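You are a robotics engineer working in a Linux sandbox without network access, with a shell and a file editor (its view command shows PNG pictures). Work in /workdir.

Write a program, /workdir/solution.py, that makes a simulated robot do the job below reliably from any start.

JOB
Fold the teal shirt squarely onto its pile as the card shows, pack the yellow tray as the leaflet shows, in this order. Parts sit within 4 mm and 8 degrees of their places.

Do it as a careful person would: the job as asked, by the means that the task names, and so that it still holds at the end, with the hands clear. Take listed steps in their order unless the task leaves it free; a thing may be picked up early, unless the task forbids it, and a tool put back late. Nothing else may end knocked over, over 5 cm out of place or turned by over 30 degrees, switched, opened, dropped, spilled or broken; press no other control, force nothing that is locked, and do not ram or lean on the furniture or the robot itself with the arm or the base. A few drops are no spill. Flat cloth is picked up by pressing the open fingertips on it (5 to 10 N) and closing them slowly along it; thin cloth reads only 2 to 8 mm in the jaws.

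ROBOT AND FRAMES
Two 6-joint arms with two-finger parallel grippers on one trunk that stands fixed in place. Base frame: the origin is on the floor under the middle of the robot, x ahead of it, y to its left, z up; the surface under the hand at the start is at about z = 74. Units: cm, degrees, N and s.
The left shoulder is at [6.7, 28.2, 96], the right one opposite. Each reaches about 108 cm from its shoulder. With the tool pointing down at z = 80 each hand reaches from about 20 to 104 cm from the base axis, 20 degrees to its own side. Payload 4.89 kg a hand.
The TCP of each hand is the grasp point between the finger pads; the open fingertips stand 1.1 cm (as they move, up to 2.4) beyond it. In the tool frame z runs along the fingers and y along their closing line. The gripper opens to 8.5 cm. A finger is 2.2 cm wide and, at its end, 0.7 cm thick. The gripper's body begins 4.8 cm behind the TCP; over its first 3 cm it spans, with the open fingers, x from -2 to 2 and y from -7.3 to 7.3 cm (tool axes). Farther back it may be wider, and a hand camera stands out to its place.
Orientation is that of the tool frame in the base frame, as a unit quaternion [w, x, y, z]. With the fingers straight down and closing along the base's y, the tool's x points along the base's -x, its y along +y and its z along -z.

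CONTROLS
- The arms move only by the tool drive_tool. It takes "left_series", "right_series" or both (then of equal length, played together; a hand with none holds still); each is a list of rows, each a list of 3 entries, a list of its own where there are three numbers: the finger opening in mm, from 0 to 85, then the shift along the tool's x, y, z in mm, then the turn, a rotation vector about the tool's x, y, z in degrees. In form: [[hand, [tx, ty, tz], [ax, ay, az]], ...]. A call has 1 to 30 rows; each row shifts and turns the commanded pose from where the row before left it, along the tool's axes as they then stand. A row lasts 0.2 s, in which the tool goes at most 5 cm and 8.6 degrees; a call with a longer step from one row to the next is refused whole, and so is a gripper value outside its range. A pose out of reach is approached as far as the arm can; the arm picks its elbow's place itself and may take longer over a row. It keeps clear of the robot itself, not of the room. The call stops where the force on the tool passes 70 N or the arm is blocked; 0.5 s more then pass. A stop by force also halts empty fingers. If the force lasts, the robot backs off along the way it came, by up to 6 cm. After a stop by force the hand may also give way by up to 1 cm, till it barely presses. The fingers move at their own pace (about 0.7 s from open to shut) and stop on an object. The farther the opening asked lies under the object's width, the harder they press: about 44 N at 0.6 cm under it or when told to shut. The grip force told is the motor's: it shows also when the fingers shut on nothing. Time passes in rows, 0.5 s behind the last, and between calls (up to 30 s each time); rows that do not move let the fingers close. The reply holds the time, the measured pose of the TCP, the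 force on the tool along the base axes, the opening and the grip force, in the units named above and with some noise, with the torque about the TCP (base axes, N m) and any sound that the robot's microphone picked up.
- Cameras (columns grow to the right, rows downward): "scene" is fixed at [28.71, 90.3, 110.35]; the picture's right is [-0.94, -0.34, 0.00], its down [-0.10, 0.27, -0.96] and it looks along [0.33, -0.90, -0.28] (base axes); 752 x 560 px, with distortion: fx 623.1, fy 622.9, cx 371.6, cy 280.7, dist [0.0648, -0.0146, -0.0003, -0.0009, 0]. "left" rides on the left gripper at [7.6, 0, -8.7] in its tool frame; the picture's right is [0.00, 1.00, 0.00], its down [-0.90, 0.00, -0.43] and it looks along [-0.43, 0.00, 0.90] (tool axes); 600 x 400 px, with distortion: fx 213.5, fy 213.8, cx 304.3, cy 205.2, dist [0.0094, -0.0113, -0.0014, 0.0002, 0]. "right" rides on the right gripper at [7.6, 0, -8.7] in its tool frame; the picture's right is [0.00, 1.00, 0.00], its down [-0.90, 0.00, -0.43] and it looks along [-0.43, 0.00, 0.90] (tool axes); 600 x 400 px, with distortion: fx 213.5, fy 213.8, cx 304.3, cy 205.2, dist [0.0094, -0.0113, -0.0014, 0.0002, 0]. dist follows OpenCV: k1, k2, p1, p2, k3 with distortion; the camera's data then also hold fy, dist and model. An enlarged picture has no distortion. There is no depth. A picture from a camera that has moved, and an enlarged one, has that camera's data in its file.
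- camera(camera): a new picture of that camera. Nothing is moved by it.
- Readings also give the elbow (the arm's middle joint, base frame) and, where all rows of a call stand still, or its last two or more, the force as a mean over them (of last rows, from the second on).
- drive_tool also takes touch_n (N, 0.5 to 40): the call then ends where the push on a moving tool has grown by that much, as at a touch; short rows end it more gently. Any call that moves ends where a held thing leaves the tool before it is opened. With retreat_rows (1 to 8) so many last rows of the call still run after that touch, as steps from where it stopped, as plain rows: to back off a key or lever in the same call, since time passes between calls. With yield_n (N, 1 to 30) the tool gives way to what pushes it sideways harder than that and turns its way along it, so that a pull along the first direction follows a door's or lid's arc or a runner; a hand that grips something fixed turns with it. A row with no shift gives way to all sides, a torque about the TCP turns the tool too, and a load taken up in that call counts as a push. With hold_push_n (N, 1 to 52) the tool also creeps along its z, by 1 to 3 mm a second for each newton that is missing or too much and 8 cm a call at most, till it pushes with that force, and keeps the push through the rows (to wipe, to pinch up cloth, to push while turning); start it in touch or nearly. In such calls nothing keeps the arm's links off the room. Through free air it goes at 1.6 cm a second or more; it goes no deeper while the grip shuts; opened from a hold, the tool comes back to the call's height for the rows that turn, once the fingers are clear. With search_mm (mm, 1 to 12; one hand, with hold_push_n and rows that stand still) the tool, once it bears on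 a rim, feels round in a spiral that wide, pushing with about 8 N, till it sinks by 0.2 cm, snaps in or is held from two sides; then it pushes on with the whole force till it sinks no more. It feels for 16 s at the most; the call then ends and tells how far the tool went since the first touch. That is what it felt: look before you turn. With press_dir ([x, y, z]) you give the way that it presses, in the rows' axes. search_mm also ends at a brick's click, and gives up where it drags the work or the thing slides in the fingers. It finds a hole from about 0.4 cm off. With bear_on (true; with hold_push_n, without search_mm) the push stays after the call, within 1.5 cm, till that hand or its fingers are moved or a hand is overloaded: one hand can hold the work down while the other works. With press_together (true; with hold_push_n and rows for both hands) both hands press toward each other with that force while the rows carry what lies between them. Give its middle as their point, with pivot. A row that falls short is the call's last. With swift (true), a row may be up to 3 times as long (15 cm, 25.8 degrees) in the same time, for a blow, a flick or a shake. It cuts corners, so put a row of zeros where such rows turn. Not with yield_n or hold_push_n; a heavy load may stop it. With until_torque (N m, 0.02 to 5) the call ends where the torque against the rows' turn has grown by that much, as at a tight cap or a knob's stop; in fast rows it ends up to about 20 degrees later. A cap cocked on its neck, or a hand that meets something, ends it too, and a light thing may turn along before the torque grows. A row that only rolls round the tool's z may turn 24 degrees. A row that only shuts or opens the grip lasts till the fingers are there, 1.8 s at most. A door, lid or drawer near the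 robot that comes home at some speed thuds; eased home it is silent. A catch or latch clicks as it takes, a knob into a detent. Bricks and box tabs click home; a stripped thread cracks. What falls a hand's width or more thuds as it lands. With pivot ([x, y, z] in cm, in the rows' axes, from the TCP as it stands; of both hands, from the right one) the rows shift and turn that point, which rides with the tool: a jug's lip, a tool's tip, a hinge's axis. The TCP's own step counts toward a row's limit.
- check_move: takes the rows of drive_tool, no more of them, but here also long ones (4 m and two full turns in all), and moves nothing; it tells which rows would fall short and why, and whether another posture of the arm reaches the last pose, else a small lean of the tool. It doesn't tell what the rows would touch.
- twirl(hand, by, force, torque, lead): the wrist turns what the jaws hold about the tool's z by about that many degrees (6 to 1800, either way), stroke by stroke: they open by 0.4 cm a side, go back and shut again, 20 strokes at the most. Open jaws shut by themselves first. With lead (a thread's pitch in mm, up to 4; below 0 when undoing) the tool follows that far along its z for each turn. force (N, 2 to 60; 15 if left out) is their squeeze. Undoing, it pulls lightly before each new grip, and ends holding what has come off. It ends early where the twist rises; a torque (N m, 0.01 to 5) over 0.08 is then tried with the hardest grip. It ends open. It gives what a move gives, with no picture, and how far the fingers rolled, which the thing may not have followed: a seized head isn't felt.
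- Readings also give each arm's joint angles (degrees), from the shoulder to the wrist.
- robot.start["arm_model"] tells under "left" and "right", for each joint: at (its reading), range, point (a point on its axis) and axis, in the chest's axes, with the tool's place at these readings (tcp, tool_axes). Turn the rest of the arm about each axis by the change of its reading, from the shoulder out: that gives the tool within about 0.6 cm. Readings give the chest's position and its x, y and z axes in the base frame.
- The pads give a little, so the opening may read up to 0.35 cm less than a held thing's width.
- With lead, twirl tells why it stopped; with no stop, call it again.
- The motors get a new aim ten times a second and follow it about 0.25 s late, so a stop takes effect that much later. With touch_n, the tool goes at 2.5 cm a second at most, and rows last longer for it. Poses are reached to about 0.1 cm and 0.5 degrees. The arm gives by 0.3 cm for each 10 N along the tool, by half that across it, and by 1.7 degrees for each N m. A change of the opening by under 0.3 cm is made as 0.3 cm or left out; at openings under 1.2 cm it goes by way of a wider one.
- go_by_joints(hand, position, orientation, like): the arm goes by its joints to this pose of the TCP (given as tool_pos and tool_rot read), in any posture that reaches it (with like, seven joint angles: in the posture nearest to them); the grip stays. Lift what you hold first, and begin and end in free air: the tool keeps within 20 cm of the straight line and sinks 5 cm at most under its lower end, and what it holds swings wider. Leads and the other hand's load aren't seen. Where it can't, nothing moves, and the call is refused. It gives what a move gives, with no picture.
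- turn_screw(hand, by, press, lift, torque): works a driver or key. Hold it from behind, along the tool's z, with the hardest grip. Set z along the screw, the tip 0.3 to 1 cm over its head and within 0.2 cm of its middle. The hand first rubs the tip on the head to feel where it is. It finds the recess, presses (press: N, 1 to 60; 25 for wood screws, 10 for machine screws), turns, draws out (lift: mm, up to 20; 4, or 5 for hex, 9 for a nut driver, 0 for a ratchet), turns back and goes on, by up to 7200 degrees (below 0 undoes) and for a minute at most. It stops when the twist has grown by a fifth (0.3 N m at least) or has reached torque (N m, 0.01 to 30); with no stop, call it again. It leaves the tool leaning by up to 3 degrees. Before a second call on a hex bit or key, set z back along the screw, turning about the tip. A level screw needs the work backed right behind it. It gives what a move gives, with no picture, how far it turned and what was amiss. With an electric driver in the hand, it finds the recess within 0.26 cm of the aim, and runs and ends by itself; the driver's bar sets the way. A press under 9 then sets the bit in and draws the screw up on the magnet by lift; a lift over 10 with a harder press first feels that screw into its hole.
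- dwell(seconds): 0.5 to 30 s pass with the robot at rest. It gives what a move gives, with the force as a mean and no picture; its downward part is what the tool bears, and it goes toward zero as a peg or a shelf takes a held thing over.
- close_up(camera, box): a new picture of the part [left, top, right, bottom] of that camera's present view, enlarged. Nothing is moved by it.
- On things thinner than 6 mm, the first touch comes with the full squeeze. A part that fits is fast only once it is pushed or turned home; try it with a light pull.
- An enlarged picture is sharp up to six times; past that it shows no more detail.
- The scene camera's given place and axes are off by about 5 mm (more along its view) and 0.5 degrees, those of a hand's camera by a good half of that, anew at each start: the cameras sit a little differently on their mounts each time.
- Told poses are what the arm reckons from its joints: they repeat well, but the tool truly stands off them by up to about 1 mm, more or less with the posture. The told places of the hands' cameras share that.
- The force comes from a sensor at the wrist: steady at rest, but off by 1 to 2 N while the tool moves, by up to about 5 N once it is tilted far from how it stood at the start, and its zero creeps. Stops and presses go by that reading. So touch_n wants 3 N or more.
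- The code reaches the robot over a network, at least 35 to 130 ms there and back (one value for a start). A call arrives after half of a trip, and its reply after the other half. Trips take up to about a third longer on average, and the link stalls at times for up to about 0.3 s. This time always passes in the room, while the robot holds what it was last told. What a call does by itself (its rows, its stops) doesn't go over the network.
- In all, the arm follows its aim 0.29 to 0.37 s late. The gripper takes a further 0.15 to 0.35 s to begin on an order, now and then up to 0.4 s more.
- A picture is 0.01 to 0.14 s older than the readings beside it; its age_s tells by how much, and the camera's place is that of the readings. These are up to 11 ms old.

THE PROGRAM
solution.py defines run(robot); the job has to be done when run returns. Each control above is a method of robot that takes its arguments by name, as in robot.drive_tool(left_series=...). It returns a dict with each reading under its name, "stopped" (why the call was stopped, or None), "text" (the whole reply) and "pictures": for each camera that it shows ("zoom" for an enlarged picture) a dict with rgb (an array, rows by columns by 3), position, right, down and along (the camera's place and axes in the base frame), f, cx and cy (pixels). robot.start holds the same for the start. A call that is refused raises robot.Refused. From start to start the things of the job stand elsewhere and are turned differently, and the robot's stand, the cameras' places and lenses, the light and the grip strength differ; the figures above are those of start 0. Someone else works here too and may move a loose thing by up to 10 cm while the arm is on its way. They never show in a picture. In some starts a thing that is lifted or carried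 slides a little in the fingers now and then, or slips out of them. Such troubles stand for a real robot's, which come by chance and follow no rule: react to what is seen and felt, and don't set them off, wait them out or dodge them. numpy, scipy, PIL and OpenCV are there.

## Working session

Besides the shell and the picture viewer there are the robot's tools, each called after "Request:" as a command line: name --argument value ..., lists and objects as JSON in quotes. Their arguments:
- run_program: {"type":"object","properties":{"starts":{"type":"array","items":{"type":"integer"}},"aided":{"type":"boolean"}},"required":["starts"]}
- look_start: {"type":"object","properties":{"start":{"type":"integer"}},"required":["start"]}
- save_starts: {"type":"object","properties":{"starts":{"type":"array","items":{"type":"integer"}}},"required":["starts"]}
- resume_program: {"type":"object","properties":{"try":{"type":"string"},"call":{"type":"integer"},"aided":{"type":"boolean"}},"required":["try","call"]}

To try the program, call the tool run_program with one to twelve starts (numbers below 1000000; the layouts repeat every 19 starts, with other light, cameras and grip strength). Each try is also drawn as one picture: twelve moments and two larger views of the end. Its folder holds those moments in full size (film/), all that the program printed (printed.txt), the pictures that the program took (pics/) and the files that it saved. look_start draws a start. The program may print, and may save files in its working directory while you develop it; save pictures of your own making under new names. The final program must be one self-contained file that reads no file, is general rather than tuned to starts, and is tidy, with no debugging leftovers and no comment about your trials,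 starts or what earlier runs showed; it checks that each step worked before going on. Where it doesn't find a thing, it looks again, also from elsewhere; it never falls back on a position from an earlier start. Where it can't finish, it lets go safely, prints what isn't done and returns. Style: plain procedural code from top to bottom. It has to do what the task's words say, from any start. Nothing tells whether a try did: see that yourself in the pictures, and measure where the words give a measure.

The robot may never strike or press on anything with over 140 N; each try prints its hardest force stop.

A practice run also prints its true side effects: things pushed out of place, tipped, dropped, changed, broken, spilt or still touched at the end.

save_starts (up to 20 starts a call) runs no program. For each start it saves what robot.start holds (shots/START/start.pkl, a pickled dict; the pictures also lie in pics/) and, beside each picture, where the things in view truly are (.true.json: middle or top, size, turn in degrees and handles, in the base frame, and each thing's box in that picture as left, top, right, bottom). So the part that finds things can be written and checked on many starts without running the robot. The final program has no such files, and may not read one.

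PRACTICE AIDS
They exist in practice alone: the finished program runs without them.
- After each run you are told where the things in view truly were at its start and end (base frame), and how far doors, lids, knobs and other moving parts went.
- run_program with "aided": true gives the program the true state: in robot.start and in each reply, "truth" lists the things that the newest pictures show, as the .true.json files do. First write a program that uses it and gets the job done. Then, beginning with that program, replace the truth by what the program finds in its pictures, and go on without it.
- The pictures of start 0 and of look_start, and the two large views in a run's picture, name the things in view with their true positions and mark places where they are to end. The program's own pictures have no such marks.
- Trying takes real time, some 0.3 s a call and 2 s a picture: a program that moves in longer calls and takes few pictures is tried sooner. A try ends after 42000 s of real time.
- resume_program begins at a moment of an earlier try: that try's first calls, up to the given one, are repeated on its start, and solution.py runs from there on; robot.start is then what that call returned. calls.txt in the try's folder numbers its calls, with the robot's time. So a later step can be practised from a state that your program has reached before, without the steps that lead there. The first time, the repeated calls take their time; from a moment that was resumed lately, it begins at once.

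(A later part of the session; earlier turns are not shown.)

```bash
cd /workdir/dev; cat s3_tray.py
```

```text
# ----------------------------------------------------- the tray and its items

TRAY = rectangle(17.0, 18.6)
TRAY_TOP = TABLE + 1.3
POCKET_FLOOR = TABLE + 0.4
TRAY_COLOUR = (185, 160, 52)
POCKET_COLOUR = (110, 92, 22)
LABEL = (158, 156, 152)
GRIP_HEIGHT = 1.2
ROLL_YAW = 70.0
LETTER_SLANT = 3.0
NUDGES = 0.2 * np.array([(0, 0), (1, 0), (-1, 0), (0, 1), (0, -1), (1, 1), (-1, -1), (1, -1), (-1, 1)])

# In the leaflet's order. pocket: in the tray's frame; face: length and width of the level part of its top;
# layers: how it looks from above; edge, levels, tint: outline, heights and colour of its clearest edge.
ITEMS = {
    'whistle box': dict(size=(5.6, 3.4, 2.6), pocket=(4.6, 6.1), face=(4.8, 2.8), colour=(78, 50, 100),
                        layers=[(rectangle(5.8, 3.6), (78, 50, 100)), (rectangle(4.7, 2.4), LABEL)],
                        edge=rectangle(5.6, 3.4), levels=(0.0, 2.6), tint=(0.0, -1.0, 1.0)),
    'lace packet': dict(size=(7.0, 3.6, 2.4), pocket=(-3.8, 6.1), face=(6.0, 3.0), colour=(35, 34, 32),
                        layers=[(rectangle(7.3, 3.9), (35, 34, 32)), (rectangle(6.1, 2.6), LABEL)],
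                        edge=rectangle(7.0, 3.6), levels=(0.0, 2.4), tint=(-0.5, -0.5, 0.0)),
    'swim cap box': dict(size=(7.5, 4.8, 2.6), pocket=(3.4, 0.0), face=(6.2, 4.2), colour=(175, 108, 128),
                         layers=[(rectangle(7.8, 5.1), (175, 108, 128)), (rectangle(6.5, 3.3), LABEL)],
                         edge=rectangle(7.5, 4.8), levels=(0.0, 2.6), tint=(0.6, -1.5, 0.9)),
    'pin tin': dict(size=(3.8, 3.8, 2.6), pocket=(-5.2, 0.0), face=(2.6, 2.2), colour=(52, 92, 62),
                    layers=[(circle(3.8), (52, 92, 62))],
                    edge=circle(3.8), levels=(0.0, 2.6), tint=(-1.2, 1.0, 0.0)),
    'wristband': dict(size=(4.4, 4.4, 3.2), pocket=(5.2, -6.3), face=(3.0, 3.0), colour=(149, 85, 44),
                      layers=[(circle(4.4), (149, 85, 44)), (circle(2.3), (55, 40, 28))],
                      edge=circle(4.4), levels=(0.0, 3.2), tint=(1.0, -1.0, 0.0)),
    'sock roll': dict(size=(8.2, 4.6, 3.4), pocket=(-3.1, -6.3), face=(5.6, 2.8), colour=(42, 72, 117),
                      layers=[(rectangle(8.0, 4.5), (172, 170, 162)), (rectangle(3.4, 4.5), (42, 72, 117))],
                      edge=rectangle(3.4, 4.6), levels=(2.7, 3.0), tint=(-1.0, 0.0, 1.0)),
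}


def is_round(name):
    return ITEMS[name]['size'][0] == ITEMS[name]['size'][1]


def footprint(name):
    if name in ITEMS:
        return circle(ITEMS[name]['size'][0]) if is_round(name) else rectangle(*ITEMS[name]['size'][:2])
    return {'tray': TRAY, 'shirt': SHIRT, 'pile': rectangle(27.0, 23.0)}[name]


def clearance(points, names):
    """The least distance between the points and those of these things whose places are known."""
    outlines = [outline_at(footprint(name), place).astype(np.float32) for name, place in state['things'].items() if name in names]
    return min([50.0] + [-cv2.pointPolygonTest(outline, (float(spot[0]), float(spot[1])), True)
                         for outline in outlines for spot in points])


def fit_tray(pictures, place, reaches_out, calibrate=False):
    return fit(pictures, YELLOW, along_outline(TRAY), (TABLE, TRAY_TOP), place, reaches_out, calibrate)


def pocket_shade(pictures, tray):
    """How much darker it is just inside the empty pockets than just outside, if the tray lies this way round."""
    shades = []
    for name in set(ITEMS) - set(state['packed']):
        points, normals = placed(along_outline(footprint(name)), np.r_[point(tray, *ITEMS[name]['pocket'])[:2], tray[2]])
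        for picture in pictures:
            inside, outside = sample(picture, np.stack([points - 0.1 * normals, points + 0.45 * normals]) + UP * TRAY_TOP)
            shades.append((outside - inside)[:, 0])
    return np.nanmean(np.concatenate(shades))


def find_tray():
    """Find the tray and which way round it lies. Its outline, seen from several sides, calibrates the left camera."""
    for u, v in ((-12.0, 38.0), (2.0, 44.0), (-8.0, 20.0)):
        picture = look('left', point(state['table'], u, v), 48.0)
        place, match = search(picture, [(TRAY, TRAY_COLOUR)], TRAY_TOP, point(state['table'], -6.0, 32.0), (22.0, 28.0), range(0, 180, 4), 0.5)
        if match < 0.35:
            continue
        pictures = look_round('left', place, 28.0)
        fits = [fit_tray(pictures, place + [0, 0, quarter], (1.6, 0.8)) for quarter in (0, 90)]
        place, share = fit_tray(pictures, max(fits, key=lambda option: option[1])[0], (1.2, 0.6, 0.5), True)
        if share > 0.7:
            state['things']['tray'] = max((place, place + [0, 0, 180]), key=lambda tray: pocket_shade(pictures, tray))
            return
    raise RuntimeError('the tray was not found')


def look_at_tray():
    """Bring the tray's place up to date, with those of the packed items; returns the picture."""
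    for _ in range(3):
        picture = look('left', state['things']['tray'], 27.0, ahead=8.0)
        tray, share = fit_tray([picture], state['things']['tray'], (1.2, 0.5))
        if share > 0.55:
            state['things']['tray'] = tray
            state['things'].update({name: np.r_[point(tray, *ITEMS[name]['pocket'])[:2], tray[2]] for name in state['packed']})
            return picture
        find_tray()
    raise RuntimeError('the tray was lost from sight')


def spot_item(name, picture, centre, halves, foot=TABLE, plain=None):
    """The rough place of an item near a centre, and how well it matches; with plain, of a bare face with that outline."""
    item = ITEMS[name]
    ignored = [TEAL_COLOUR, TRAY_COLOUR, POCKET_COLOUR] + [ITEMS[other]['colour'] for other in ITEMS if other != name]
    layers = item['layers'] if plain is None else [(plain, item['colour'])]
    headings = range(-90, 90, 10) if len(layers[0][0]) == 4 else [0]
    return search(picture, layers, foot + item['levels'][1], centre, halves, headings, 0.3, ignored)


def sight_item(name, picture, centre, halves):
    """As spot_item, and whether it shows a side or its bottom, as it may after a fall."""
    place, match = spot_item(name, picture, centre, halves)
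    sightings = [(place, match, False)]
    if name in state['troubled'] and name != 'sock roll':
        length, _, height = ITEMS[name]['size']
        for outline in (rectangle(length, height), footprint(name)):
            place, match = spot_item(name, picture, centre, halves, plain=outline)
            sightings.append((place, match - 0.02, True))
    return max(sightings, key=lambda sighting: sighting[1])


def fit_item(name, picture, place):
    item = ITEMS[name]
    return fit([picture], item['tint'], along_outline(item['edge'], 0.4, 0.3), np.add(TABLE, item['levels']), place, (0.9, 0.4))


def lettering(picture, place, foot=TABLE):
    """The direction in which the light lettering on the tin's lid runs, and how strongly it shows."""
    points = grid((place[0], place[1], 0.0), 1.6, 1.6, foot + 2.6, 0.05)
    red = np.nan_to_num(sample(picture, points)[..., 0])
    strokes = np.log(red + 12)[8:-8, 8:-8]
    red *= np.linalg.norm(points[..., :2] - place[:2], axis=-1) < 1.55
    letters = points[red > (np.median(red) + red.max()) / 2][:, :2]
    along = np.linalg.eigh(np.cov(letters.T))[1][:, 1] if len(letters) > 2 else (1.0, 0.0)
    return np.degrees(np.arctan2(along[1], along[0])) + LETTER_SLANT, np.std(strokes - cv2.GaussianBlur(strokes, (0, 0), 8))


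def overview(height=42.0):
    """Pictures of the whole table, each with the middle of the part that it shows."""
    return [(look(hand, point(state['table'], u, v), height), point(state['table'], 0.0, v)) for hand, u, v in (
        ('left', -10, 42), ('left', 10, 42), ('left', 0, 12), ('right', 0, -12), ('right', 12, -42), ('right', -8, -46))]


def likely_places(name, views):
    """Where the views seem to show an item, the best match first."""
    sightings = [sight_item(name, picture, centre, (28.0, 20.0)) for picture, centre in views]
    return [place for place, match, _ in sorted(sightings, key=lambda sighting: -sighting[1]) if match > 0.4]


def survey():
    """Note roughly where the items lie."""
    views = overview()
    for name in ITEMS:
        for place in likely_places(name, views)[:1]:
            state['things'][name] = place


def hand_for(place):
    """The hand that takes what lies at a place: the left one, which packs, where it gets there upright."""
    return 'left' if place[1] > 8.0 or reaches('left', np.r_[place[:2], TABLE + 9.0], upright()) and place[1] > -14.0 else 'right'


def inspect(name, expected):
    """Look for an item from close above; returns its place and how it lies (flat, askew or tipped), or None."""
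    for yaw, ahead in ((0.0, 3.0), (0.0, 3.0), (50.0, 14.0), (-50.0, 14.0)):
        back_from_leaflet = 3.0 * max(0.0, expected[0] - state['table'][0] - 18.0)
        picture = look(hand_for(expected), expected, 24.0, yaw, ahead + back_from_leaflet)
        place, match, tipped = sight_item(name, picture, expected, (13.0, 13.0))
        if match < 0.35:
            continue
        aside, expected = np.linalg.norm(place[:2] - expected[:2]), place
        if aside > 2.5:
            continue
        fitted, share = fit_item(name, picture, place)
        note('inspect', name, place, match, fitted, share)
        if share > 0.6 and not tipped:
            place = fitted
        heading = state['things']['tray'][2] if is_round(name) else place[2]
        if name == 'pin tin':
            heading, strength = lettering(picture, place)
            note('lettering', strength, tipped)
            if name in state['troubled'] and strength < 0.12 and not tipped:
                place, tipped = spot_item(name, picture, place, (2.0, 2.0), plain=rectangle(3.8, 2.6))[0], True
        if tipped and match > 0.5:
            return place, 'tipped'
        free = clearance([place, *outline_at(footprint(name), place)], ['tray', 'pile', *ITEMS]) > 0.0
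        if share > 0.6 or match > 0.5 and (not free or yaw < 0):
            return np.r_[place[:2], heading], 'flat' if share > 0.6 and free else 'askew'
    return None


def locate(name):
    """An item's place and how it lies; it is looked for on the whole table if it is gone."""
    places = [state['things'].pop(name)] if name in state['things'] else []
    for height in (None, 42.0, 34.0):
        for expected in likely_places(name, overview(height))[:3] if height else places:
            found = inspect(name, expected)
            if found:
                state['things'][name] = found[0]
                return found
    raise RuntimeError(f'the {name} was not found')


def choose_grasp(hand, name, place, lie):
    """The best way to take an item: as upright as the reach allows, where the fingers have room, and not one that has failed.

    A square grasp is upright, central and across the item, or by its ends if it is tipped.
    """
    length, width, _ = ITEMS[name]['size']
    others = set(state['things']) - {name, 'shirt', 'tray'}
    tipped = lie == 'tipped'
    any_way = is_round(name) and not tipped
    options = []
    for roll, aside in product(range(0, 180, 15 if any_way else 90), (0.0, -0.8, 0.8) if state['failed'] and not any_way else (0.0,)):
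        span = length if roll == 90 else width
        yaw = wrap(place[2] + roll, 180.0)
        frame = (place[0], place[1], yaw)
        room = clearance([point(frame, aside + u, v) for u in (-1.1, 1.1) for v in (-span / 2, span / 2)], others)
        square = aside == 0 and (any_way or (roll == 90) == tipped)
        for lean in sorted(range(-36, 37, 4), key=abs):
            axes = upright(yaw, lean, yaw)
            position = tip_at(point(frame, aside, 0.0, TABLE + GRIP_HEIGHT), axes, 10 * span)[0]
            if span < 7.6 and reaches(hand, position, axes) and reaches(hand, position + UP * 7.5, axes):
                cost = (abs(lean) + 25 * (not square) + 40 * max(0.0, 2.3 - room) + abs(wrap(roll, 90.0)) / 10 + abs(yaw) / 30
                        + 20 * state['failed'].count((roll // 45, aside)))
                options.append(dict(cost=cost, kind=(roll // 45, aside), position=position, axes=axes, yaw=yaw, span=span,
                                    square=square and lean == 0, wide=min(OPEN, 10 * span + 20 * np.clip(room - 1.5, 0.35, 1.0))))
                break
    if not options:
        raise RuntimeError(f'the {name} lies out of reach')
    return min(options, key=lambda option: option['cost'])


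def pick(name, place, lie):
    """Take an item; returns its foot and axes in the tool's frame, with a picture of it in the fingers."""
    hand, flat = hand_for(place), lie == 'flat'
    grasp = choose_grasp(hand, name, place, lie)
    position, axes, wide = grasp['position'], grasp['axes'], grasp['wide']
    over = position + UP * (3.6 if flat else 5.6)
    move({hand: [within_reach(hand, position + UP * 7.1, axes, wide), (over, axes, wide)]})
    if flat and name not in state['troubled']:
        seen, match = spot_item(name, photograph(hand), place, (3.0, 3.0))
        note('hover', seen - place, match)
        if match < 0.2 or np.linalg.norm(seen[:2] - place[:2]) > 1.2:
            raise RuntimeError(f'the {name} has been moved')
    state['failed'].append(grasp['kind'])
    short = descend({hand: [(position, axes, wide)]}, 4)
    if short > (0.6 if flat else 3.0):
        raise RuntimeError(f'the fingers came down on something beside the {name}')
    if short > 0.1:
        position = position + UP * (short + 0.15)
    least = grasp['span'] if flat else min(ITEMS[name]['size'])
    for width in [grasp['span'], *np.arange(grasp['span'], least - 0.2, -0.3)]:
        drive({hand: [(position, axes, state['grip'][hand])] + [(position, axes, 10 * width - 3.0)] * 2})
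        note('grip', opening_of(hand), state['now'][hand + '_finger_force'])
        if grips(hand):
            break
    if not grips(hand) or opening_of(hand) / 10 > grasp['span'] + (0.6 if flat else 1.2):
        raise RuntimeError(f'the {name} was not gripped')
    state['failed'].clear()
    del state['things'][name]
    position, axes = pose(hand)
    return dict(name=name, hand=hand, foot=(point(place, 0.0, 0.0) - position) @ axes * [1.0, 0.0, 1.0],
                axes=axes.T @ turn(UP, place[2]), heading=place[2], yaw=grasp['yaw'],
                square=hand == 'left' and grasp['square'], picture=photograph(hand))


def face_of(held, rgb, slide):
    """The fine pattern that the hand's camera shows where a held item's top would be after sliding down so far."""
    item = ITEMS[held['name']]
    position, axes = held['picture']['tool']
    points = grid((0.0, 0.0, 0.0), *np.divide(item['face'], 2), item['size'][2] - slide, 0.07) @ held['axes'].T + held['foot']
    colours = sample(dict(held['picture'], rgb=rgb, opening=OPEN), points @ axes.T + position)
    pattern = colours @ (item['tint'] if held['name'] == 'wristband' else (0.5, 0.5, 0.0))
    pattern = np.nan_to_num(pattern - np.nanmean(pattern))
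    pattern = cv2.GaussianBlur(pattern, (0, 0), 1.5) - cv2.GaussianBlur(pattern, (0, 0), 4.0)
    return pattern.ravel() / np.linalg.norm(pattern)


def follow(held):
    """Allow for a held item's sliding down in the fingers; returns how far it slid, nan if it has moved otherwise."""
    if not grips(held['hand']):
        raise RuntimeError(f'the {held["name"]} slipped out of the fingers')
    picture = photograph(held['hand'])
    before = face_of(held, held['picture']['rgb'], 0.0)
    match, slide = max((face_of(held, picture['rgb'], slide) @ before, slide) for slide in np.linspace(-0.8, 1.2, 41))
    note('follow', held['name'], slide, match)
    if match < (0.85 if held['name'] == 'pin tin' else 0.5) or slide < -0.12:
        return np.nan
    held.update(foot=held['foot'] - held['axes'][:, 2] * slide, picture=picture)
    return slide


def bringing(held, place, z):
    """The waypoint that has a held item stand upright at a place, with its foot at height z."""
    axes = turn(UP, place[2]) @ held['axes'].T
    return point(place, 0.0, 0.0, z) - axes @ held['foot'], axes, state['grip'][held['hand']]


def bring(held, place, z):
    move({held['hand']: [bringing(held, place, z)]})


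def lower(held, place, z, step):
    """Lower a held item till it touches something; returns how far its foot stayed over z."""
    return descend({held['hand']: [bringing(held, place, z)]}, 4, step)


def carry(held, place):
    """Lift a held item just clear of the things on its way, and take it to over a place."""
    hand = held['hand']
    position, axes = pose(hand)
    over_pile = clearance(np.linspace(position[:2], place[:2], 20), ['pile']) < 3.0
    goal = bringing(held, place, TABLE + (8.0 if over_pile else 4.7))
    move({hand: [(np.r_[position[:2], max(position[2], goal[0][2])], axes, goal[2]), goal]}, 3.6)


def open_and_rise(hand, wider, height=8.0):
    position, axes = pose(hand)
    opening = min(OPEN, opening_of(hand) + wider)
    move({hand: [(position, axes, opening)] * 2 + [(position + UP * 2.5, axes, opening),
                                                   within_reach(hand, position + UP * height, axes, opening)]}, 1.6, empty=True)


def free_spot(wish, usable, stretch=0.0):
    """The usable spot nearest to a wished one that has room round it, and all along a stretch from it."""
    spots = [spot for spot in grid(state['table'], 16.0, 52.0, TABLE, 2.0).reshape(-1, 3) if usable(spot)]
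    if not spots:
        raise RuntimeError('there is no spot to put it on')
    return min(spots, key=lambda spot: np.linalg.norm(spot[:2] - wish[:2])
               + 12 * max(0.0, 8.0 - clearance(np.linspace(spot, spot + stretch, 3), state['things'])))[:2]


def handy(spot):
    """Whether the left hand takes a thing upright from round this spot."""
    return hand_for(spot + [3.0, -3.0, 0.0]) == 'left' and reaches('left', spot + [2.0, 0.0, 10.0], upright())


def set_aside(held, wish, for_left):
    """Put a held item down on a free spot near a wished one, with for_left where the left hand gets it upright."""
    hand, heading = held['hand'], held['heading']

    def usable(spot):
        return reaches(hand, *bringing(held, np.r_[spot[:2], heading], TABLE + 10.0)) and (handy(spot) or not for_left)

    place = np.r_[free_spot(wish, usable), heading]
    carry(held, place)
    follow(held)
    bring(held, place, TABLE + 1.4)
    lower(held, place, TABLE - 0.9, 0.25)
    state['things'][held['name']] = place
    open_and_rise(hand, 16.0)


def roll_over(held):
    """Set the item in the left hand down leaning so far that it comes to rest on its next face."""
    leaning = upright(ROLL_YAW, -72.0, ROLL_YAW)
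    middle = held['foot'] + held['axes'][:, 2] * 1.6
    spot = free_spot(point(state['table'], -10.0, -4.0),
                     lambda spot: handy(spot) and reaches('left', spot + UP * 10, leaning), -14.0 * leaning[:, 2])
    place = np.r_[spot, held['heading'] + ROLL_YAW - held['yaw']]
    carry(held, place)
    high, low = [(point(place, 0.0, 0.0, TABLE + height) - leaning @ middle, leaning, state['grip']['left']) for height in (4.6, 1.6)]
    move({'left': [high]})
    descend({'left': [low]}, 4, 0.3)
    state['things'][held['name']] = place
    open_and_rise('left', 16.0)
    move({'left': [(point(place, 0.0, 0.0, TABLE + 14.0), upright(ROLL_YAW), OPEN)]})


def insert(held):
    """Lower the item that the left hand holds into its pocket, feeling round if it meets the rim; returns whether it went in."""
    name, tray = held['name'], state['things']['tray']
    heading = held['heading'] + wrap(tray[2] - held['heading'] + held['yaw'], 180.0) - held['yaw']
    pocket = np.r_[point(tray, *ITEMS[name]['pocket'])[:2], heading]
    carry(held, pocket)
    if np.isnan(follow(held)) or fit_tray([held['picture']], tray, (0.6,))[1] < 0.15:
        return False
    bring(held, pocket, TRAY_TOP + 2.7)
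    for _ in range(5):
        aim = np.r_[point(tray, *ITEMS[name]['pocket'] + NUDGES[state['misses'] % len(NUDGES)])[:2], heading]
        if lower(held, aim, TRAY_TOP + 0.4, 0.5) > 0.3:
            return False
        short = lower(held, aim, POCKET_FLOOR - 0.05, 0.2)
        note('short', short)
        if short < 0.3:
            state['things'][name] = pocket
            open_and_rise('left', 7.0, 3.2)
            return True
        state['misses'] += 1
        bring(held, aim, TRAY_TOP + 0.7)
        if not abs(follow(held)) < 0.12:
            return False
    return False


def feels_seated(name):
    """Touch an item's top with the left fingertips, which stand over it, to feel that it is down on its pocket's floor."""
    axes = pose('left')[1]
    top = point(state['things'][name], 0.0, 0.0, POCKET_FLOOR + ITEMS[name]['size'][2])
    move({'left': [tip_at(top + UP * 1.6, axes, 16.0)] * 2})
    proud = descend({'left': [tip_at(top - UP * 0.45, axes, 16.0)]}, 4, 0.25) - 0.45
    note('proud', name, proud)
    move({'left': [tip_at(top + UP * 6.0, axes, 16.0)]}, empty=True)
    return abs(proud) < 0.25


def looks_seated(name, picture):
    """Whether the picture shows an item in its pocket, the tin with its lettering along the rows."""
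    tray = state['things']['tray']
    pocket = point(tray, *ITEMS[name]['pocket'])
    seen, match = spot_item(name, picture, pocket, (1.8, 1.8), POCKET_FLOOR)
    twist = wrap(lettering(picture, pocket, POCKET_FLOOR)[0] - tray[2], 180.0) if name == 'pin tin' else 0.0
    note('sits', name, seen[:2] - pocket[:2], twist, match)
    return match > 0.25 and np.linalg.norm(seen[:2] - pocket[:2]) < 1.0 and abs(twist) < 5.5


def let_go():
    """Lower whatever the hands hold till it rests, open them and raise them."""
    for hand in HANDS:
        position, axes = pose(hand)
        if grips(hand):
            descend({hand: [(np.r_[position[:2], TABLE + 2.0], axes, state['grip'][hand])]}, 5)
        if grips(hand) or pose(hand)[0][2] < TABLE + 12.0:
            open_and_rise(hand, 12.0 if grips(hand) else 0.0)


def retrying(step, name):
    """Repeat a step with an item till it reports success, beginning afresh whenever something goes wrong."""
    reason = 'it would not go into its place'
    state.update(misses=0, failed=[])
    for _ in range(14):
        try:
            if step(name):
                return
        except RuntimeError as trouble:
            reason = str(trouble)
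            note('trouble', reason)
            if reason.endswith('not found'):
                break
            state['troubled'].add(name)
            working_hand = min(HANDS, key=lambda hand: pose(hand)[0][2])
            state['things'].setdefault(name, np.r_[pose(working_hand)[0][:2], 0.0])
            let_go()
    raise RuntimeError(f'{name}: {reason}')


def pack_step(name):
    """Put an item into its pocket or, if the left hand can't take it squarely as it lies, lay it so that it can."""
    place, lie = locate(name)
    held = pick(name, place, lie)
    if held['square'] and lie == 'flat' and insert(held):
        if feels_seated(name) & looks_seated(name, look_at_tray()):
            state['packed'].append(name)
            return True
        raise RuntimeError('it does not sit in its pocket')
    if held['square'] and lie == 'tipped':
        roll_over(held)
    else:
        position = pose(held['hand'])[0]
        set_aside(held, np.array([position[0], max(position[1], 2.0)]), True)
    if held['hand'] == 'left':
        look_at_tray()
    return False


def make_room_step(name):
    """Move an item off if it lies where the fingers have to pinch the shirt; returns whether it is clear."""
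    shirt = state['things']['shirt']
    grabs = [point(shirt, u + along, v * side) for u, v in SIDE_GRABS for side in (1, -1) for along in (-2.0, 0.0, 1.5)]
    if clearance(grabs, [name]) < 4.0:
        place, lie = locate(name)
        if clearance(grabs, [name]) < 2.3 or lie == 'askew':
            set_aside(pick(name, place, lie), place, False)
    return True


def pack_tray():
    for _ in range(3):
        look_at_tray()
        for name in ITEMS:
            if name not in state['packed']:
                retrying(pack_step, name)
        picture = look_at_tray()
        state['packed'] = [name for name in ITEMS if looks_seated(name, picture)]
        if len(state['packed']) == len(ITEMS):
            return
    raise RuntimeError('an item does not stay in its pocket')
```

```bash
cd /workdir/dev; cat s2_shirt.py
```

```text
# --------------------------------------------------------------- the shirt

SHIRT_HALF = [(19.9, 0.0), (20.0, 2.2), (21.3, 5.4), (15.8, 17.4), (10.7, 25.9), (1.6, 20.5), (3.0, 16.6), (-23.2, 16.6)]
SHIRT = mirrored(SHIRT_HALF)
SHIRT_LEVELS = (TABLE + 0.2, TABLE + 0.3)
PILE = mirrored([(9.7, 0.0), (9.9, 2.2), (10.9, 5.2), (9.0, 8.9), (-8.5, 8.9), (-10.5, 8.2), (-11.1, 3.0)])
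PILE_TOP = TABLE + 4.2
PILE_RIM = mirrored([(10.9, 5.2), (9.0, 9.1), (-11.1, 9.1)])
TEAL = (-1.0, 0.5, 0.5)
YELLOW = (0.5, 0.5, -1.0)
TEAL_COLOUR = (42, 112, 108)
SIDE_GRABS = ((10.2, 25.6), (-20.8, 16.6))
# Where each side is folded, at sleeve and hem. The second side relaxes at its shoulder when the shirt is turned over.
FOLD_LINES = {1: (9.4, 9.7), -1: (8.9, 10.0)}
HOLD_V = 6.7


def find_shirt():
    """The spread shirt's place. Its outline, seen from several sides, also calibrates the right camera."""
    for target in ((68.0, -8.0), (78.0, 6.0), (60.0, -24.0), (80.0, -20.0)):
        picture = look('right', target, 56.0)
        place, match = search(picture, [(SHIRT, TEAL_COLOUR)], TABLE, target, (26.0, 30.0), range(-21, 22, 3), 0.6)
        if match < 0.6:
            continue
        pictures = [picture] + look_round('right', point(place, -6.0, -8.0), 36.0)
        place, share = fit(pictures, TEAL, along_outline(SHIRT), SHIRT_LEVELS, place, (2.0, 1.2, 1.0), True)
        if share > 0.6:
            return place
    raise RuntimeError('the spread shirt was not found')


def find_pile(near):
    """The place of the pile's top shirt, headed toward its collar."""
    for shift, height in ((0.0, 42.0), (-10.0, 52.0), (8.0, 52.0)):
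        picture = look('right', (near[0], near[1] + shift), height)
        place, match = search(picture, [(PILE, TEAL_COLOUR)], PILE_TOP - 0.7, near, (15.0, 15.0), range(-45, 46, 3), 0.5)
        if match < 0.6:
            continue
        if np.hypot(place[0] - near[0], place[1] - near[1] - shift) > 4:
            picture = look('right', place, 42.0)
        place, share = fit([picture], TEAL, along_outline(PILE), (TABLE + 1.0, PILE_TOP - 0.7), place, (2.0, 1.0))
        if share > 0.6:
            state['things']['pile'] = place
            return place
    raise RuntimeError('the pile was not found')


def outer_finger_at(position, axes, opening, inward):
    """The waypoint that puts the lowest corner of the outer finger at a position."""
    across = axes[:, 1] * np.sign(axes[:, 1] @ inward)
    return tip_at(position + across * (opening / 20 + 0.7) + UP * 0.75 * abs(axes[2, 0]), axes, opening)


def pinch(grabs):
    """Pinch edges of cloth; grabs holds for each hand: point on the edge, axes, way inward, depth.

    The inner finger rests on the cloth while the outer one sweeps the edge toward it.
    """
    approach, sweep = {}, {}
    for hand, (edge, axes, inward, depth) in grabs.items():
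        width = 10 * (depth + 0.5) / np.sqrt(1 - axes[2, 1] ** 2)
        start = edge - inward * 1.2 + UP * (0.1 if abs(axes[2, 1]) > 0.15 else 0.4)
        end = start + inward * (depth - 0.4)
        approach[hand] = [outer_finger_at(start + UP * height, axes, width, inward) for height in (4.0, 0.8)]
        sweep[hand] = [outer_finger_at(start, axes, width, inward)] * 4
        sweep[hand] += [outer_finger_at(start + (end - start) * share, axes, width + (9 - width) * share, inward)
                        for share in np.linspace(0, 1, 8)[1:]]
        sweep[hand] += [sweep[hand][-1][:2] + (0.0,)] * 4
    move({hand: path[:1] for hand, path in approach.items()})
    if descend({hand: path[1:] for hand, path in approach.items()}, 12) > 1.0:
        raise RuntimeError('something lies in the way of the fingers')
    move({hand: path[:1] for hand, path in sweep.items()})
    move({hand: path[1:] for hand, path in sweep.items()}, hold_push_n=7)
    return all(opening_of(hand) > 1.1 for hand in grabs)


def release(ways, slide=2.4):
    """Open the fingers while they slide out of the cloth, each hand along its way, and rise."""
    paths = {}
    for hand, way in ways.items():
        position, axes = pose(hand)
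        paths[hand] = [within_reach(hand, position + way * out + UP * up, axes, opening) for out, up, opening in (
            (0.0, 0.0, 10.0), (0.6, 0.1, 24.0), (1.2, 0.2, 24.0), (slide, 0.5, 24.0), (slide + 0.3, 2.5, 24.0), (slide, 6.5, 24.0))]
    move(paths, empty=True)


def take_edges(grabs):
    """Pinch the edges, deeper if the fingers come up empty."""
    for extra in (0.0, 0.6, 1.2):
        if pinch({hand: grab[:3] + (grab[3] + extra,) for hand, grab in grabs.items()}):
            return
        release({hand: -grab[2] for hand, grab in grabs.items()})
    raise RuntimeError('the cloth could not be pinched')


def side_fold_plan(shirt, side, sleeve_hand, lean):
    """Grabs and arcs that lay one side of the shirt over its back."""
    axes = turn(UP, shirt[2]) @ upright(0.0, lean)
    inward = turn(UP, shirt[2]) @ [0.0, -side, 0.0]
    hem_hand = HANDS[sleeve_hand == 'left']
    slant = abs(axes[2, 0])
    grabs, arcs = {}, {}
    for hand, (u, edge), depth, line in zip((sleeve_hand, hem_hand), SIDE_GRABS, (2.8, 2.7), FOLD_LINES[side]):
        u += (1.6 * slant - 0.4) * (hand == sleeve_hand)
        grabs[hand] = (point(shirt, u, side * edge), axes, inward, depth)
        radius = edge - depth - line
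        arcs[hand] = [tip_at(point(shirt, u, side * (line + (radius + 0.3) * np.cos(np.pi * share)),
                                   TABLE + 0.3 + 1.1 * share + 0.75 * slant + 0.55 * radius * np.sin(np.pi * share)), axes)
                      for share in np.linspace(0, 1, 17)[1:]]
    return grabs, arcs


def fold_side(shirt, side):
    """Fold one side in, the hands leaning forward no more than their reach needs."""
    near_hand, far_hand = HANDS[::side]
    for lean, sleeve_hand in sorted([(lean, hand) for lean in range(0, 45, 2) for hand in HANDS],
                                    key=lambda option: option[0] + 7 * (option[1] == far_hand)):
        grabs, arcs = side_fold_plan(shirt, side, sleeve_hand, lean)
        if all(reaches(hand, *waypoint) for hand, arc in arcs.items() for waypoint in arc + [
                tip_at(grabs[hand][0] + UP * 7, grabs[hand][1]), tip_at(arc[-1][0] + grabs[hand][2] * 2.7 + UP * 2, arc[-1][1])]):
            break
    else:
        raise RuntimeError('the sleeve is out of reach')
    hem_hand = HANDS[sleeve_hand == 'left']
    over = {hand: [tip_at(grab[0] + grab[2] + UP * 9, grab[1], 42.0)] for hand, grab in grabs.items()}
    if sleeve_hand == near_hand:
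        move(over)
    else:
        move({sleeve_hand: over[sleeve_hand]})
        move({hem_hand: over[hem_hand]})
    take_edges(grabs)
    move(arcs)
    release({hand: grab[2] for hand, grab in grabs.items()})
    if sleeve_hand == far_hand:
        withdraw(hem_hand)
        withdraw(sleeve_hand)
    else:
        withdraw(*HANDS)


def cloth_edge(picture, place, start, end, z, reach=3.5):
    """How far the cloth's edge lies beyond a line in a place's frame, the cloth being on the line's left; nan if unseen."""
    points, normals = along_outline(np.array([start, end], float))
    points, normals = placed((points[:len(points) // 2], normals[:len(points) // 2]), place)
    offsets = edge_offsets(picture, TEAL, points + UP * z, normals, reach)
    return float(np.nanmedian(offsets)) if np.isfinite(offsets).mean() > 0.4 else np.nan


def side_edge(picture, shirt, side, u):
    """How far from the shirt's middle line the edge of a folded side runs, round u."""
    return 9.1 + cloth_edge(picture, shirt, (u + 5 * side, 9.1 * side), (u - 5 * side, 9.1 * side), TABLE + 0.6)


def check_sides(shirt, folded):
    """See that the folded sides lie along their lines; returns the shirt's place and their edges near hem and collar."""
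    points, normals = along_outline(SHIRT)
    unmoved = np.all([points[:, 1] * side < 7.5 for side in folded], 0)
    for aside, height in ((0.0, 52.0), (-7.0, 46.0), (5.0, 46.0)):
        picture = look('right', point(shirt, -2.0, aside), height)
        place, share = fit([picture], TEAL, (points[unmoved], normals[unmoved]), SHIRT_LEVELS, shirt, (2.0, 1.0))
        edges = np.array([[side_edge(picture, place, side, u) for u in (-17.0, 12.5)] for side in folded])
        if share > 0.4 and np.all(np.abs(edges - 8.8) < 3.0):
            withdraw('right')
            return place, edges
    raise RuntimeError('a side of the shirt did not stay folded')


def hem_arc(hand, strip, middles, shares, tilt):
    """Waypoints on the arc that takes a corner of the hem over to the collar."""
    axes = turn(UP, strip[2]) @ upright(-90 * SIDE[hand], 12, -90 * SIDE[hand])
    return [tip_at(point(strip, -1.95 - 18.55 * np.cos(np.pi * share), np.interp(share, (0.5, 0.9), middles) + 6.2 * SIDE[hand],
                         TABLE + 1.9 + 0.5 * share + 11 * np.sin(np.pi * share)),
                   turn(turn(UP, strip[2])[:, 1], tilt * max(0, 2 * share - 1)) @ axes) for share in shares]


def fold_hem(shirt, edges):
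    """Draw the strip within easy reach and lay its hem just below the collar; returns the fold's place."""
    drag = float(np.clip(shirt[0] - 55.0, 8.0, 21.0))
    strip = np.r_[point(shirt, -drag, 0.0)[:2], shirt[2]]
    inward = turn(UP, shirt[2])[:, 0]
    hem = (edges[0, 0] - edges[1, 0]) / 2
    grabs, paths = {}, {}
    for hand in HANDS:
        rising = hem_arc(hand, strip, (hem, hem), np.linspace(0.1, 0.5, 9), 0)
        grabs[hand] = (point(shirt, -23.2, hem + 6.2 * SIDE[hand]), rising[0][1], inward, 2.9)
        paths[hand] = [tip_at(grabs[hand][0] + inward * (2.6 - drag * share) + UP * min(3.0, 0.5 + 7.5 * share), rising[0][1])
                       for share in np.linspace(0, 1, 9)[1:]] + rising
    move({hand: [tip_at(grab[0] + [2.0, 5.0 * SIDE[hand], 12.0], grab[1], 42.0)] for hand, grab in grabs.items()})
    take_edges(grabs)
    move(paths)
    collar = np.nan_to_num(edges[1, 1] - side_edge(photograph('right'), strip, -1, 12.5))
    for hand in HANDS:
        for tilt in range(20, -30, -5):
            paths[hand] = hem_arc(hand, strip, (hem, collar), np.linspace(0.55, 1.0, 10), tilt)
            if all(reaches(hand, position + inward * 3.5, axes) for position, axes, _ in paths[hand]):
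                break
    move(paths)
    release({hand: inward for hand in HANDS}, 3.2)
    withdraw(*HANDS)
    return np.r_[point(strip, -1.2, (hem + collar) / 2)[:2], shirt[2]]


def measure_packet(fold):
    """The middle of the folded packet's fold, headed toward its collar."""
    z = TABLE + 1.3
    for aside, height in ((0.0, 38.0), (-5.0, 44.0), (5.0, 33.0)):
        picture = look('right', point(fold, 9.0, aside), height)
        for reach in (5.0, 2.0):
            left = [cloth_edge(picture, fold, (u + 3.5, 9.1), (u - 3.5, 9.1), z, reach) for u in (5.0, 14.0)]
            right = [cloth_edge(picture, fold, (u - 3.5, -9.1), (u + 3.5, -9.1), z, reach) for u in (5.0, 14.0)]
            near = cloth_edge(picture, fold, (0.0, 8.0), (0.0, -8.0), z, reach)
            middles = np.subtract(left, right) / 2
            slope = np.nan_to_num((middles[1] - middles[0]) / 9.0)
            fold = np.r_[point(fold, -np.nan_to_num(near), np.nan_to_num(middles[0] - 5.0 * slope))[:2], fold[2] + np.degrees(slope)]
        length = 22.8 + near + cloth_edge(picture, fold, (21.4, -3.0), (21.4, 3.0), TABLE + 0.5)
        if abs(18.2 + left[0] + right[0] - 18.0) < 2.5 and abs(length - 22.0) < 3.0:
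            return fold
    raise RuntimeError('the folded shirt has not the size of those on its pile')


def holding(middle, heading, tilts, leans):
    """Waypoints of both hands on the corners of the fold. The left hand has the packet's right corner."""
    waypoints = {}
    for hand, tilt, lean in zip(HANDS, tilts, leans):
        axes = turn(UP, heading) @ turn([0, -1, 0], tilt) @ turn([SIDE[hand], 0, 0], lean) @ upright(90.0)
        waypoints[hand] = tip_at(middle - turn(UP, heading)[:, 1] * HOLD_V * SIDE[hand], axes)
    return waypoints


def through(stations, pitch=3.6):
    """Paths of both hands through stations (x, y, z, heading, two tilts, two leans)."""
    paths = {hand: [] for hand in HANDS}
    for start, end in zip(stations, stations[1:]):
        start, end = np.array(start, float), np.array(end, float)
        swing = np.hypot(end[3] - start[3], np.abs(end[4:6] - start[4:6]).max())
        count = int(np.ceil(max(np.linalg.norm(end[:3] - start[:3]) / pitch, swing / 8.0)))
        for share in np.linspace(0, 1, count + 1)[1:]:
            station = start + (end - start) * share
            for hand, waypoint in holding(station[:3], station[3], station[4:6], station[6:]).items():
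                paths[hand].append(waypoint)
    return paths


def laying_stations(pile, lean):
    """Stations that touch the hanging packet's collar down on the pile's and lay it toward the robot."""
    stations = []
    last_tilt = np.clip(4.0 * (55.0 - pile[0]), -15.0, 10.0)
    for share in np.linspace(0, 1, 12):
        position = point(pile, 11.85 - 19.9 * share, 0.0, PILE_TOP + 1.8 + 20.0 * (1 - share) ** 0.85 * (1 + 0.25 * share))
        stations.append([*position, pile[2] - 180, -58 + (58 + last_tilt) * share, -40 + 25 * share, lean, 12])
    return [stations[0][:2] + [PILE_TOP + 23.5] + stations[0][3:]] + stations


def laying_lean(pile):
    """The least lean with which the left hand reaches over the whole pile, or None."""
    for lean in range(20, 37, 4):
        if all(reaches('left', position + UP, axes) for position, axes, _ in through(laying_stations(pile, lean))['left']):
            return lean
    return None


def slide_pile(pile, shift):
    """Push the pile sideways by its lowest shirt, with the tips of the open right hand."""
    side = np.sign(shift)
    axes = turn(UP, pile[2]) @ upright(-90 * side, 28, 90 * side)
    way = np.array([0.0, side, 0.0])
    contact = np.array([pile[0], pile[1], TABLE + 1.0]) - way * (8.9 + 1.0) / np.cos(np.radians(pile[2]))
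    raised, before, after, back, clear = [tip_at(contact + way * along + UP * up, axes, OPEN) for along, up in (
        (-3.5, 14.0), (-3.0, 0.0), (abs(shift), 0.0), (abs(shift) - 3.0, 0.0), (abs(shift) - 4.0, 14.0))]
    move({'right': [raised, before]})
    move({'right': [after]}, 1.0, empty=True)
    move({'right': [back, clear]}, empty=True)


def take_packet(fold):
    """Pinch the corners of the fold with crossed hands, so that a half turn uncrosses them."""
    inward = turn(UP, fold[2])[:, 0]
    corners = holding(point(fold, 0.0, 0.0), fold[2], (30, 24), (14, 6))
    grabs = {hand: (point(fold, 0.0, -HOLD_V * SIDE[hand]), corners[hand][1], inward, 2.8) for hand in HANDS}
    move({'right': [tip_at(grabs['right'][0] + UP * 10, grabs['right'][1], 45.0)]})
    take_edges({'right': grabs['right']})
    move({'right': through([[*point(fold, 2.4, 0.0, TABLE + 1.2), fold[2], 0, 24, 0, 6],
                            [*point(fold, 2.8, 0.0, TABLE + 3.0), fold[2], 0, -28, 0, 0]])['right']})
    move({'left': [tip_at(point(fold, -9.0, 16.0, TABLE + 8), grabs['left'][1], 45.0),
                   tip_at(point(fold, -6.0, -HOLD_V, TABLE + 5), grabs['left'][1], 45.0)]})
    take_edges({'left': grabs['left']})


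def turn_over(fold, pile):
    """Lift the packet by its fold, give it a half turn and lay it front up on the pile.

    The less cloth the right hand has pinched, the more askew the packet hangs, which the aim allows for.
    """
    skew = np.clip(1.2 * (7.2 - opening_of('right')), -1.0, 3.0)
    for allowance in np.linspace(skew, 0.0, 4):
        aim = np.r_[point(pile, 0.0, -8.0 * np.radians(allowance))[:2], pile[2] - allowance]
        lean = laying_lean(aim)
        if lean is not None:
            break
    laying = laying_stations(aim, lean)
    end, hanging = np.array(laying[0][:2]), laying[0][2]
    start = point(fold, 2.5, 0.0)
    clear = np.array([min(start[0], 56.0), min(start[1], -2.0)])
    headings = np.interp([0.25, 0.5, 0.75], [0, 1], [fold[2], laying[0][3]])
    move(through([[*start[:2], TABLE + 2.0, fold[2], 30, -28, 14, 0],
                  [*start[:2], TABLE + 12, fold[2], 45, -25, 14, 4],
                  [*clear, TABLE + 23, fold[2] - 6, 56, -20, 14, 10],
                  [*clear, hanging - 2, headings[0], 35, -15, 16, 12],
                  [*(clear + 0.2 * (end - clear)), hanging, headings[1], 8, -15, 18, 12],
                  [*(clear + 0.6 * (end - clear)), hanging, headings[2], -25, -25, (18 + lean) / 2, 12]] + laying))
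    release({hand: -turn(UP, pile[2])[:, 0] for hand in HANDS}, 3.6)
    withdraw('left')


def press_creases(pile):
    """Pat the shirt on the pile down along its folds with the right fingertips."""
    axes = upright(pile[2] - 90.0)
    spots = [(5.0, 6.6), (-1.4, 6.6), (-7.2, 6.6), (-7.2, 0.0), (-7.2, -6.6), (-1.4, -6.6), (5.0, -6.6), (2.5, 0.0)]
    pats = [tip_at(point(pile, u, v, PILE_TOP + height), axes, 40.0) for u, v in spots for height in (4.8, 2.8, 1.5, 0.9, 0.9, 4.8)]
    move({'right': [tip_at(point(pile, *spots[0], PILE_TOP + 11.0), axes, 40.0)] + pats}, empty=True)


def check_stack(pile):
    """How far the shirt on the pile overhangs each point of the pile's rim; None unless it lies there front up."""
    z = PILE_TOP + 1.0
    points, normals = placed(along_outline(PILE_RIM, 0.5, 1.0), pile)
    steps = np.arange(-3.0, 4.0, 0.1)
    for aside, height in ((0.0, 40.0), (-4.0, 48.0), (4.0, 34.0)):
        picture = look('right', point(pile, 0.0, aside), height)
        hues = tones(sample(picture, points[:, None] + normals[:, None] * steps[:, None] + UP * z))[..., 1]
        cloth, table = np.nanmedian(hues[:, 0]), np.nanmedian(hues[:, -1])
        overhangs = np.where(hues < table + 0.33 * (cloth - table), steps, steps[0]).max(1)
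        badge = sample(picture, grid(np.r_[point(pile, 1.0, -4.5)[:2], pile[2]], 5.0, 4.5, z, 0.25)) @ YELLOW
        note('stack', np.array([part.max() for part in np.array_split(overhangs, 8)]), overhangs.min(), np.mean(badge > 20))
        if np.isfinite(hues).mean() > 0.97 and np.mean(badge > 20) > 0.03:
            return overhangs
    return None


def tuck_in(spot, inward):
    """Push the shirt back over a spot on the pile's rim with the sides of the right fingertips, and pat it down there."""
    axes = upright(wrap(np.degrees(np.arctan2(inward[1], inward[0])), 180.0))
    waypoints = [tip_at(spot + inward * way + UP * (PILE_TOP + up), axes, 12.0) for way, up in (
        (-4.5, 6.0), (-4.5, 0.5), (-0.3, 0.5), (-0.3, 0.5), (-2.0, 0.5), (-2.0, 5.0), (2.8, 5.0), (2.8, 1.2), (2.8, 1.2), (2.8, 6.0))]
    move({'right': waypoints[:2]})
    move({'right': waypoints[2:]}, 1.2, empty=True)


def square_up(pile):
    """Press the shirt's folds flat and tuck it in where it overhangs, save at the collar; returns whether it lies squarely."""
    press_creases(pile)
    points, normals = placed(along_outline(PILE_RIM, 0.5, 1.0), pile)
    collar = normals @ turn(UP, pile[2])[:, 0] > 0.5
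    for allowed in (0.65, 0.85, np.inf):
        overhangs = check_stack(pile)
        if overhangs is None:
            return False
        loose = np.where(collar, 0.0, overhangs)
        if loose.max() < allowed:
            return overhangs.max() < 2.5
        while loose.max() >= allowed:
            worst = loose.argmax()
            tuck_in(points[worst], -normals[worst])
            loose[np.linalg.norm(points - points[worst], axis=1) < 2.6] = 0.0


def bring_pile_within_reach(pile):
    """Slide the pile to the left till the left hand reaches over it; returns its place."""
    for _ in range(4):
        if laying_lean(pile) is not None:
            return pile
        shift = next((shift for shift in range(3, 25) if laying_lean(pile + [0, shift - 2, 0]) is not None), 25)
        slide_pile(pile, shift)
        pile = find_pile(pile + [0, shift, 0])
    raise RuntimeError("the pile is out of the left hand's reach")


def push_pile_back(pile, home):
    """Slide the pile, with the shirt on it, back to where it was found."""
    for _ in range(3):
        slide_pile(pile, home[1] - pile[1])
        pile, match = search(look('right', home, 42.0), [(PILE, TEAL_COLOUR)], PILE_TOP + 2.0, home, (15.0, 15.0), range(-45, 46, 3), 0.5)
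        note('back', pile - home, match)
        if match < 0.55:
            break
        if abs(home[1] - pile[1]) < 2.5:
            return
    raise RuntimeError('the pile could not be pushed back to its place')


def fold_shirt():
    shirt = state['things']['shirt']
    place, share = fit([look('right', shirt, 56.0)], TEAL, along_outline(SHIRT), SHIRT_LEVELS, shirt, (2.0, 1.0))
    note('again', place - shirt, share)
    if share < 0.5 or np.linalg.norm(place[:2] - shirt[:2]) > 0.8:
        shirt = find_shirt()
    withdraw(*HANDS)
    fold_side(shirt, 1)
    shirt, _ = check_sides(shirt, [1])
    fold_side(shirt, -1)
    shirt, edges = check_sides(shirt, [1, -1])
    fold = fold_hem(shirt, edges)
    home = find_pile(state['things']['pile'])
    pile = bring_pile_within_reach(home)
    fold = measure_packet(fold)
    take_packet(fold)
    turn_over(fold, pile)
    square = square_up(pile)
    if pile[1] - home[1] > 1.0:
        push_pile_back(pile, home)
    if not square:
        raise RuntimeError('the shirt does not lie squarely on its pile')
    state['things']['pile'] = home
    del state['things']['shirt']
```

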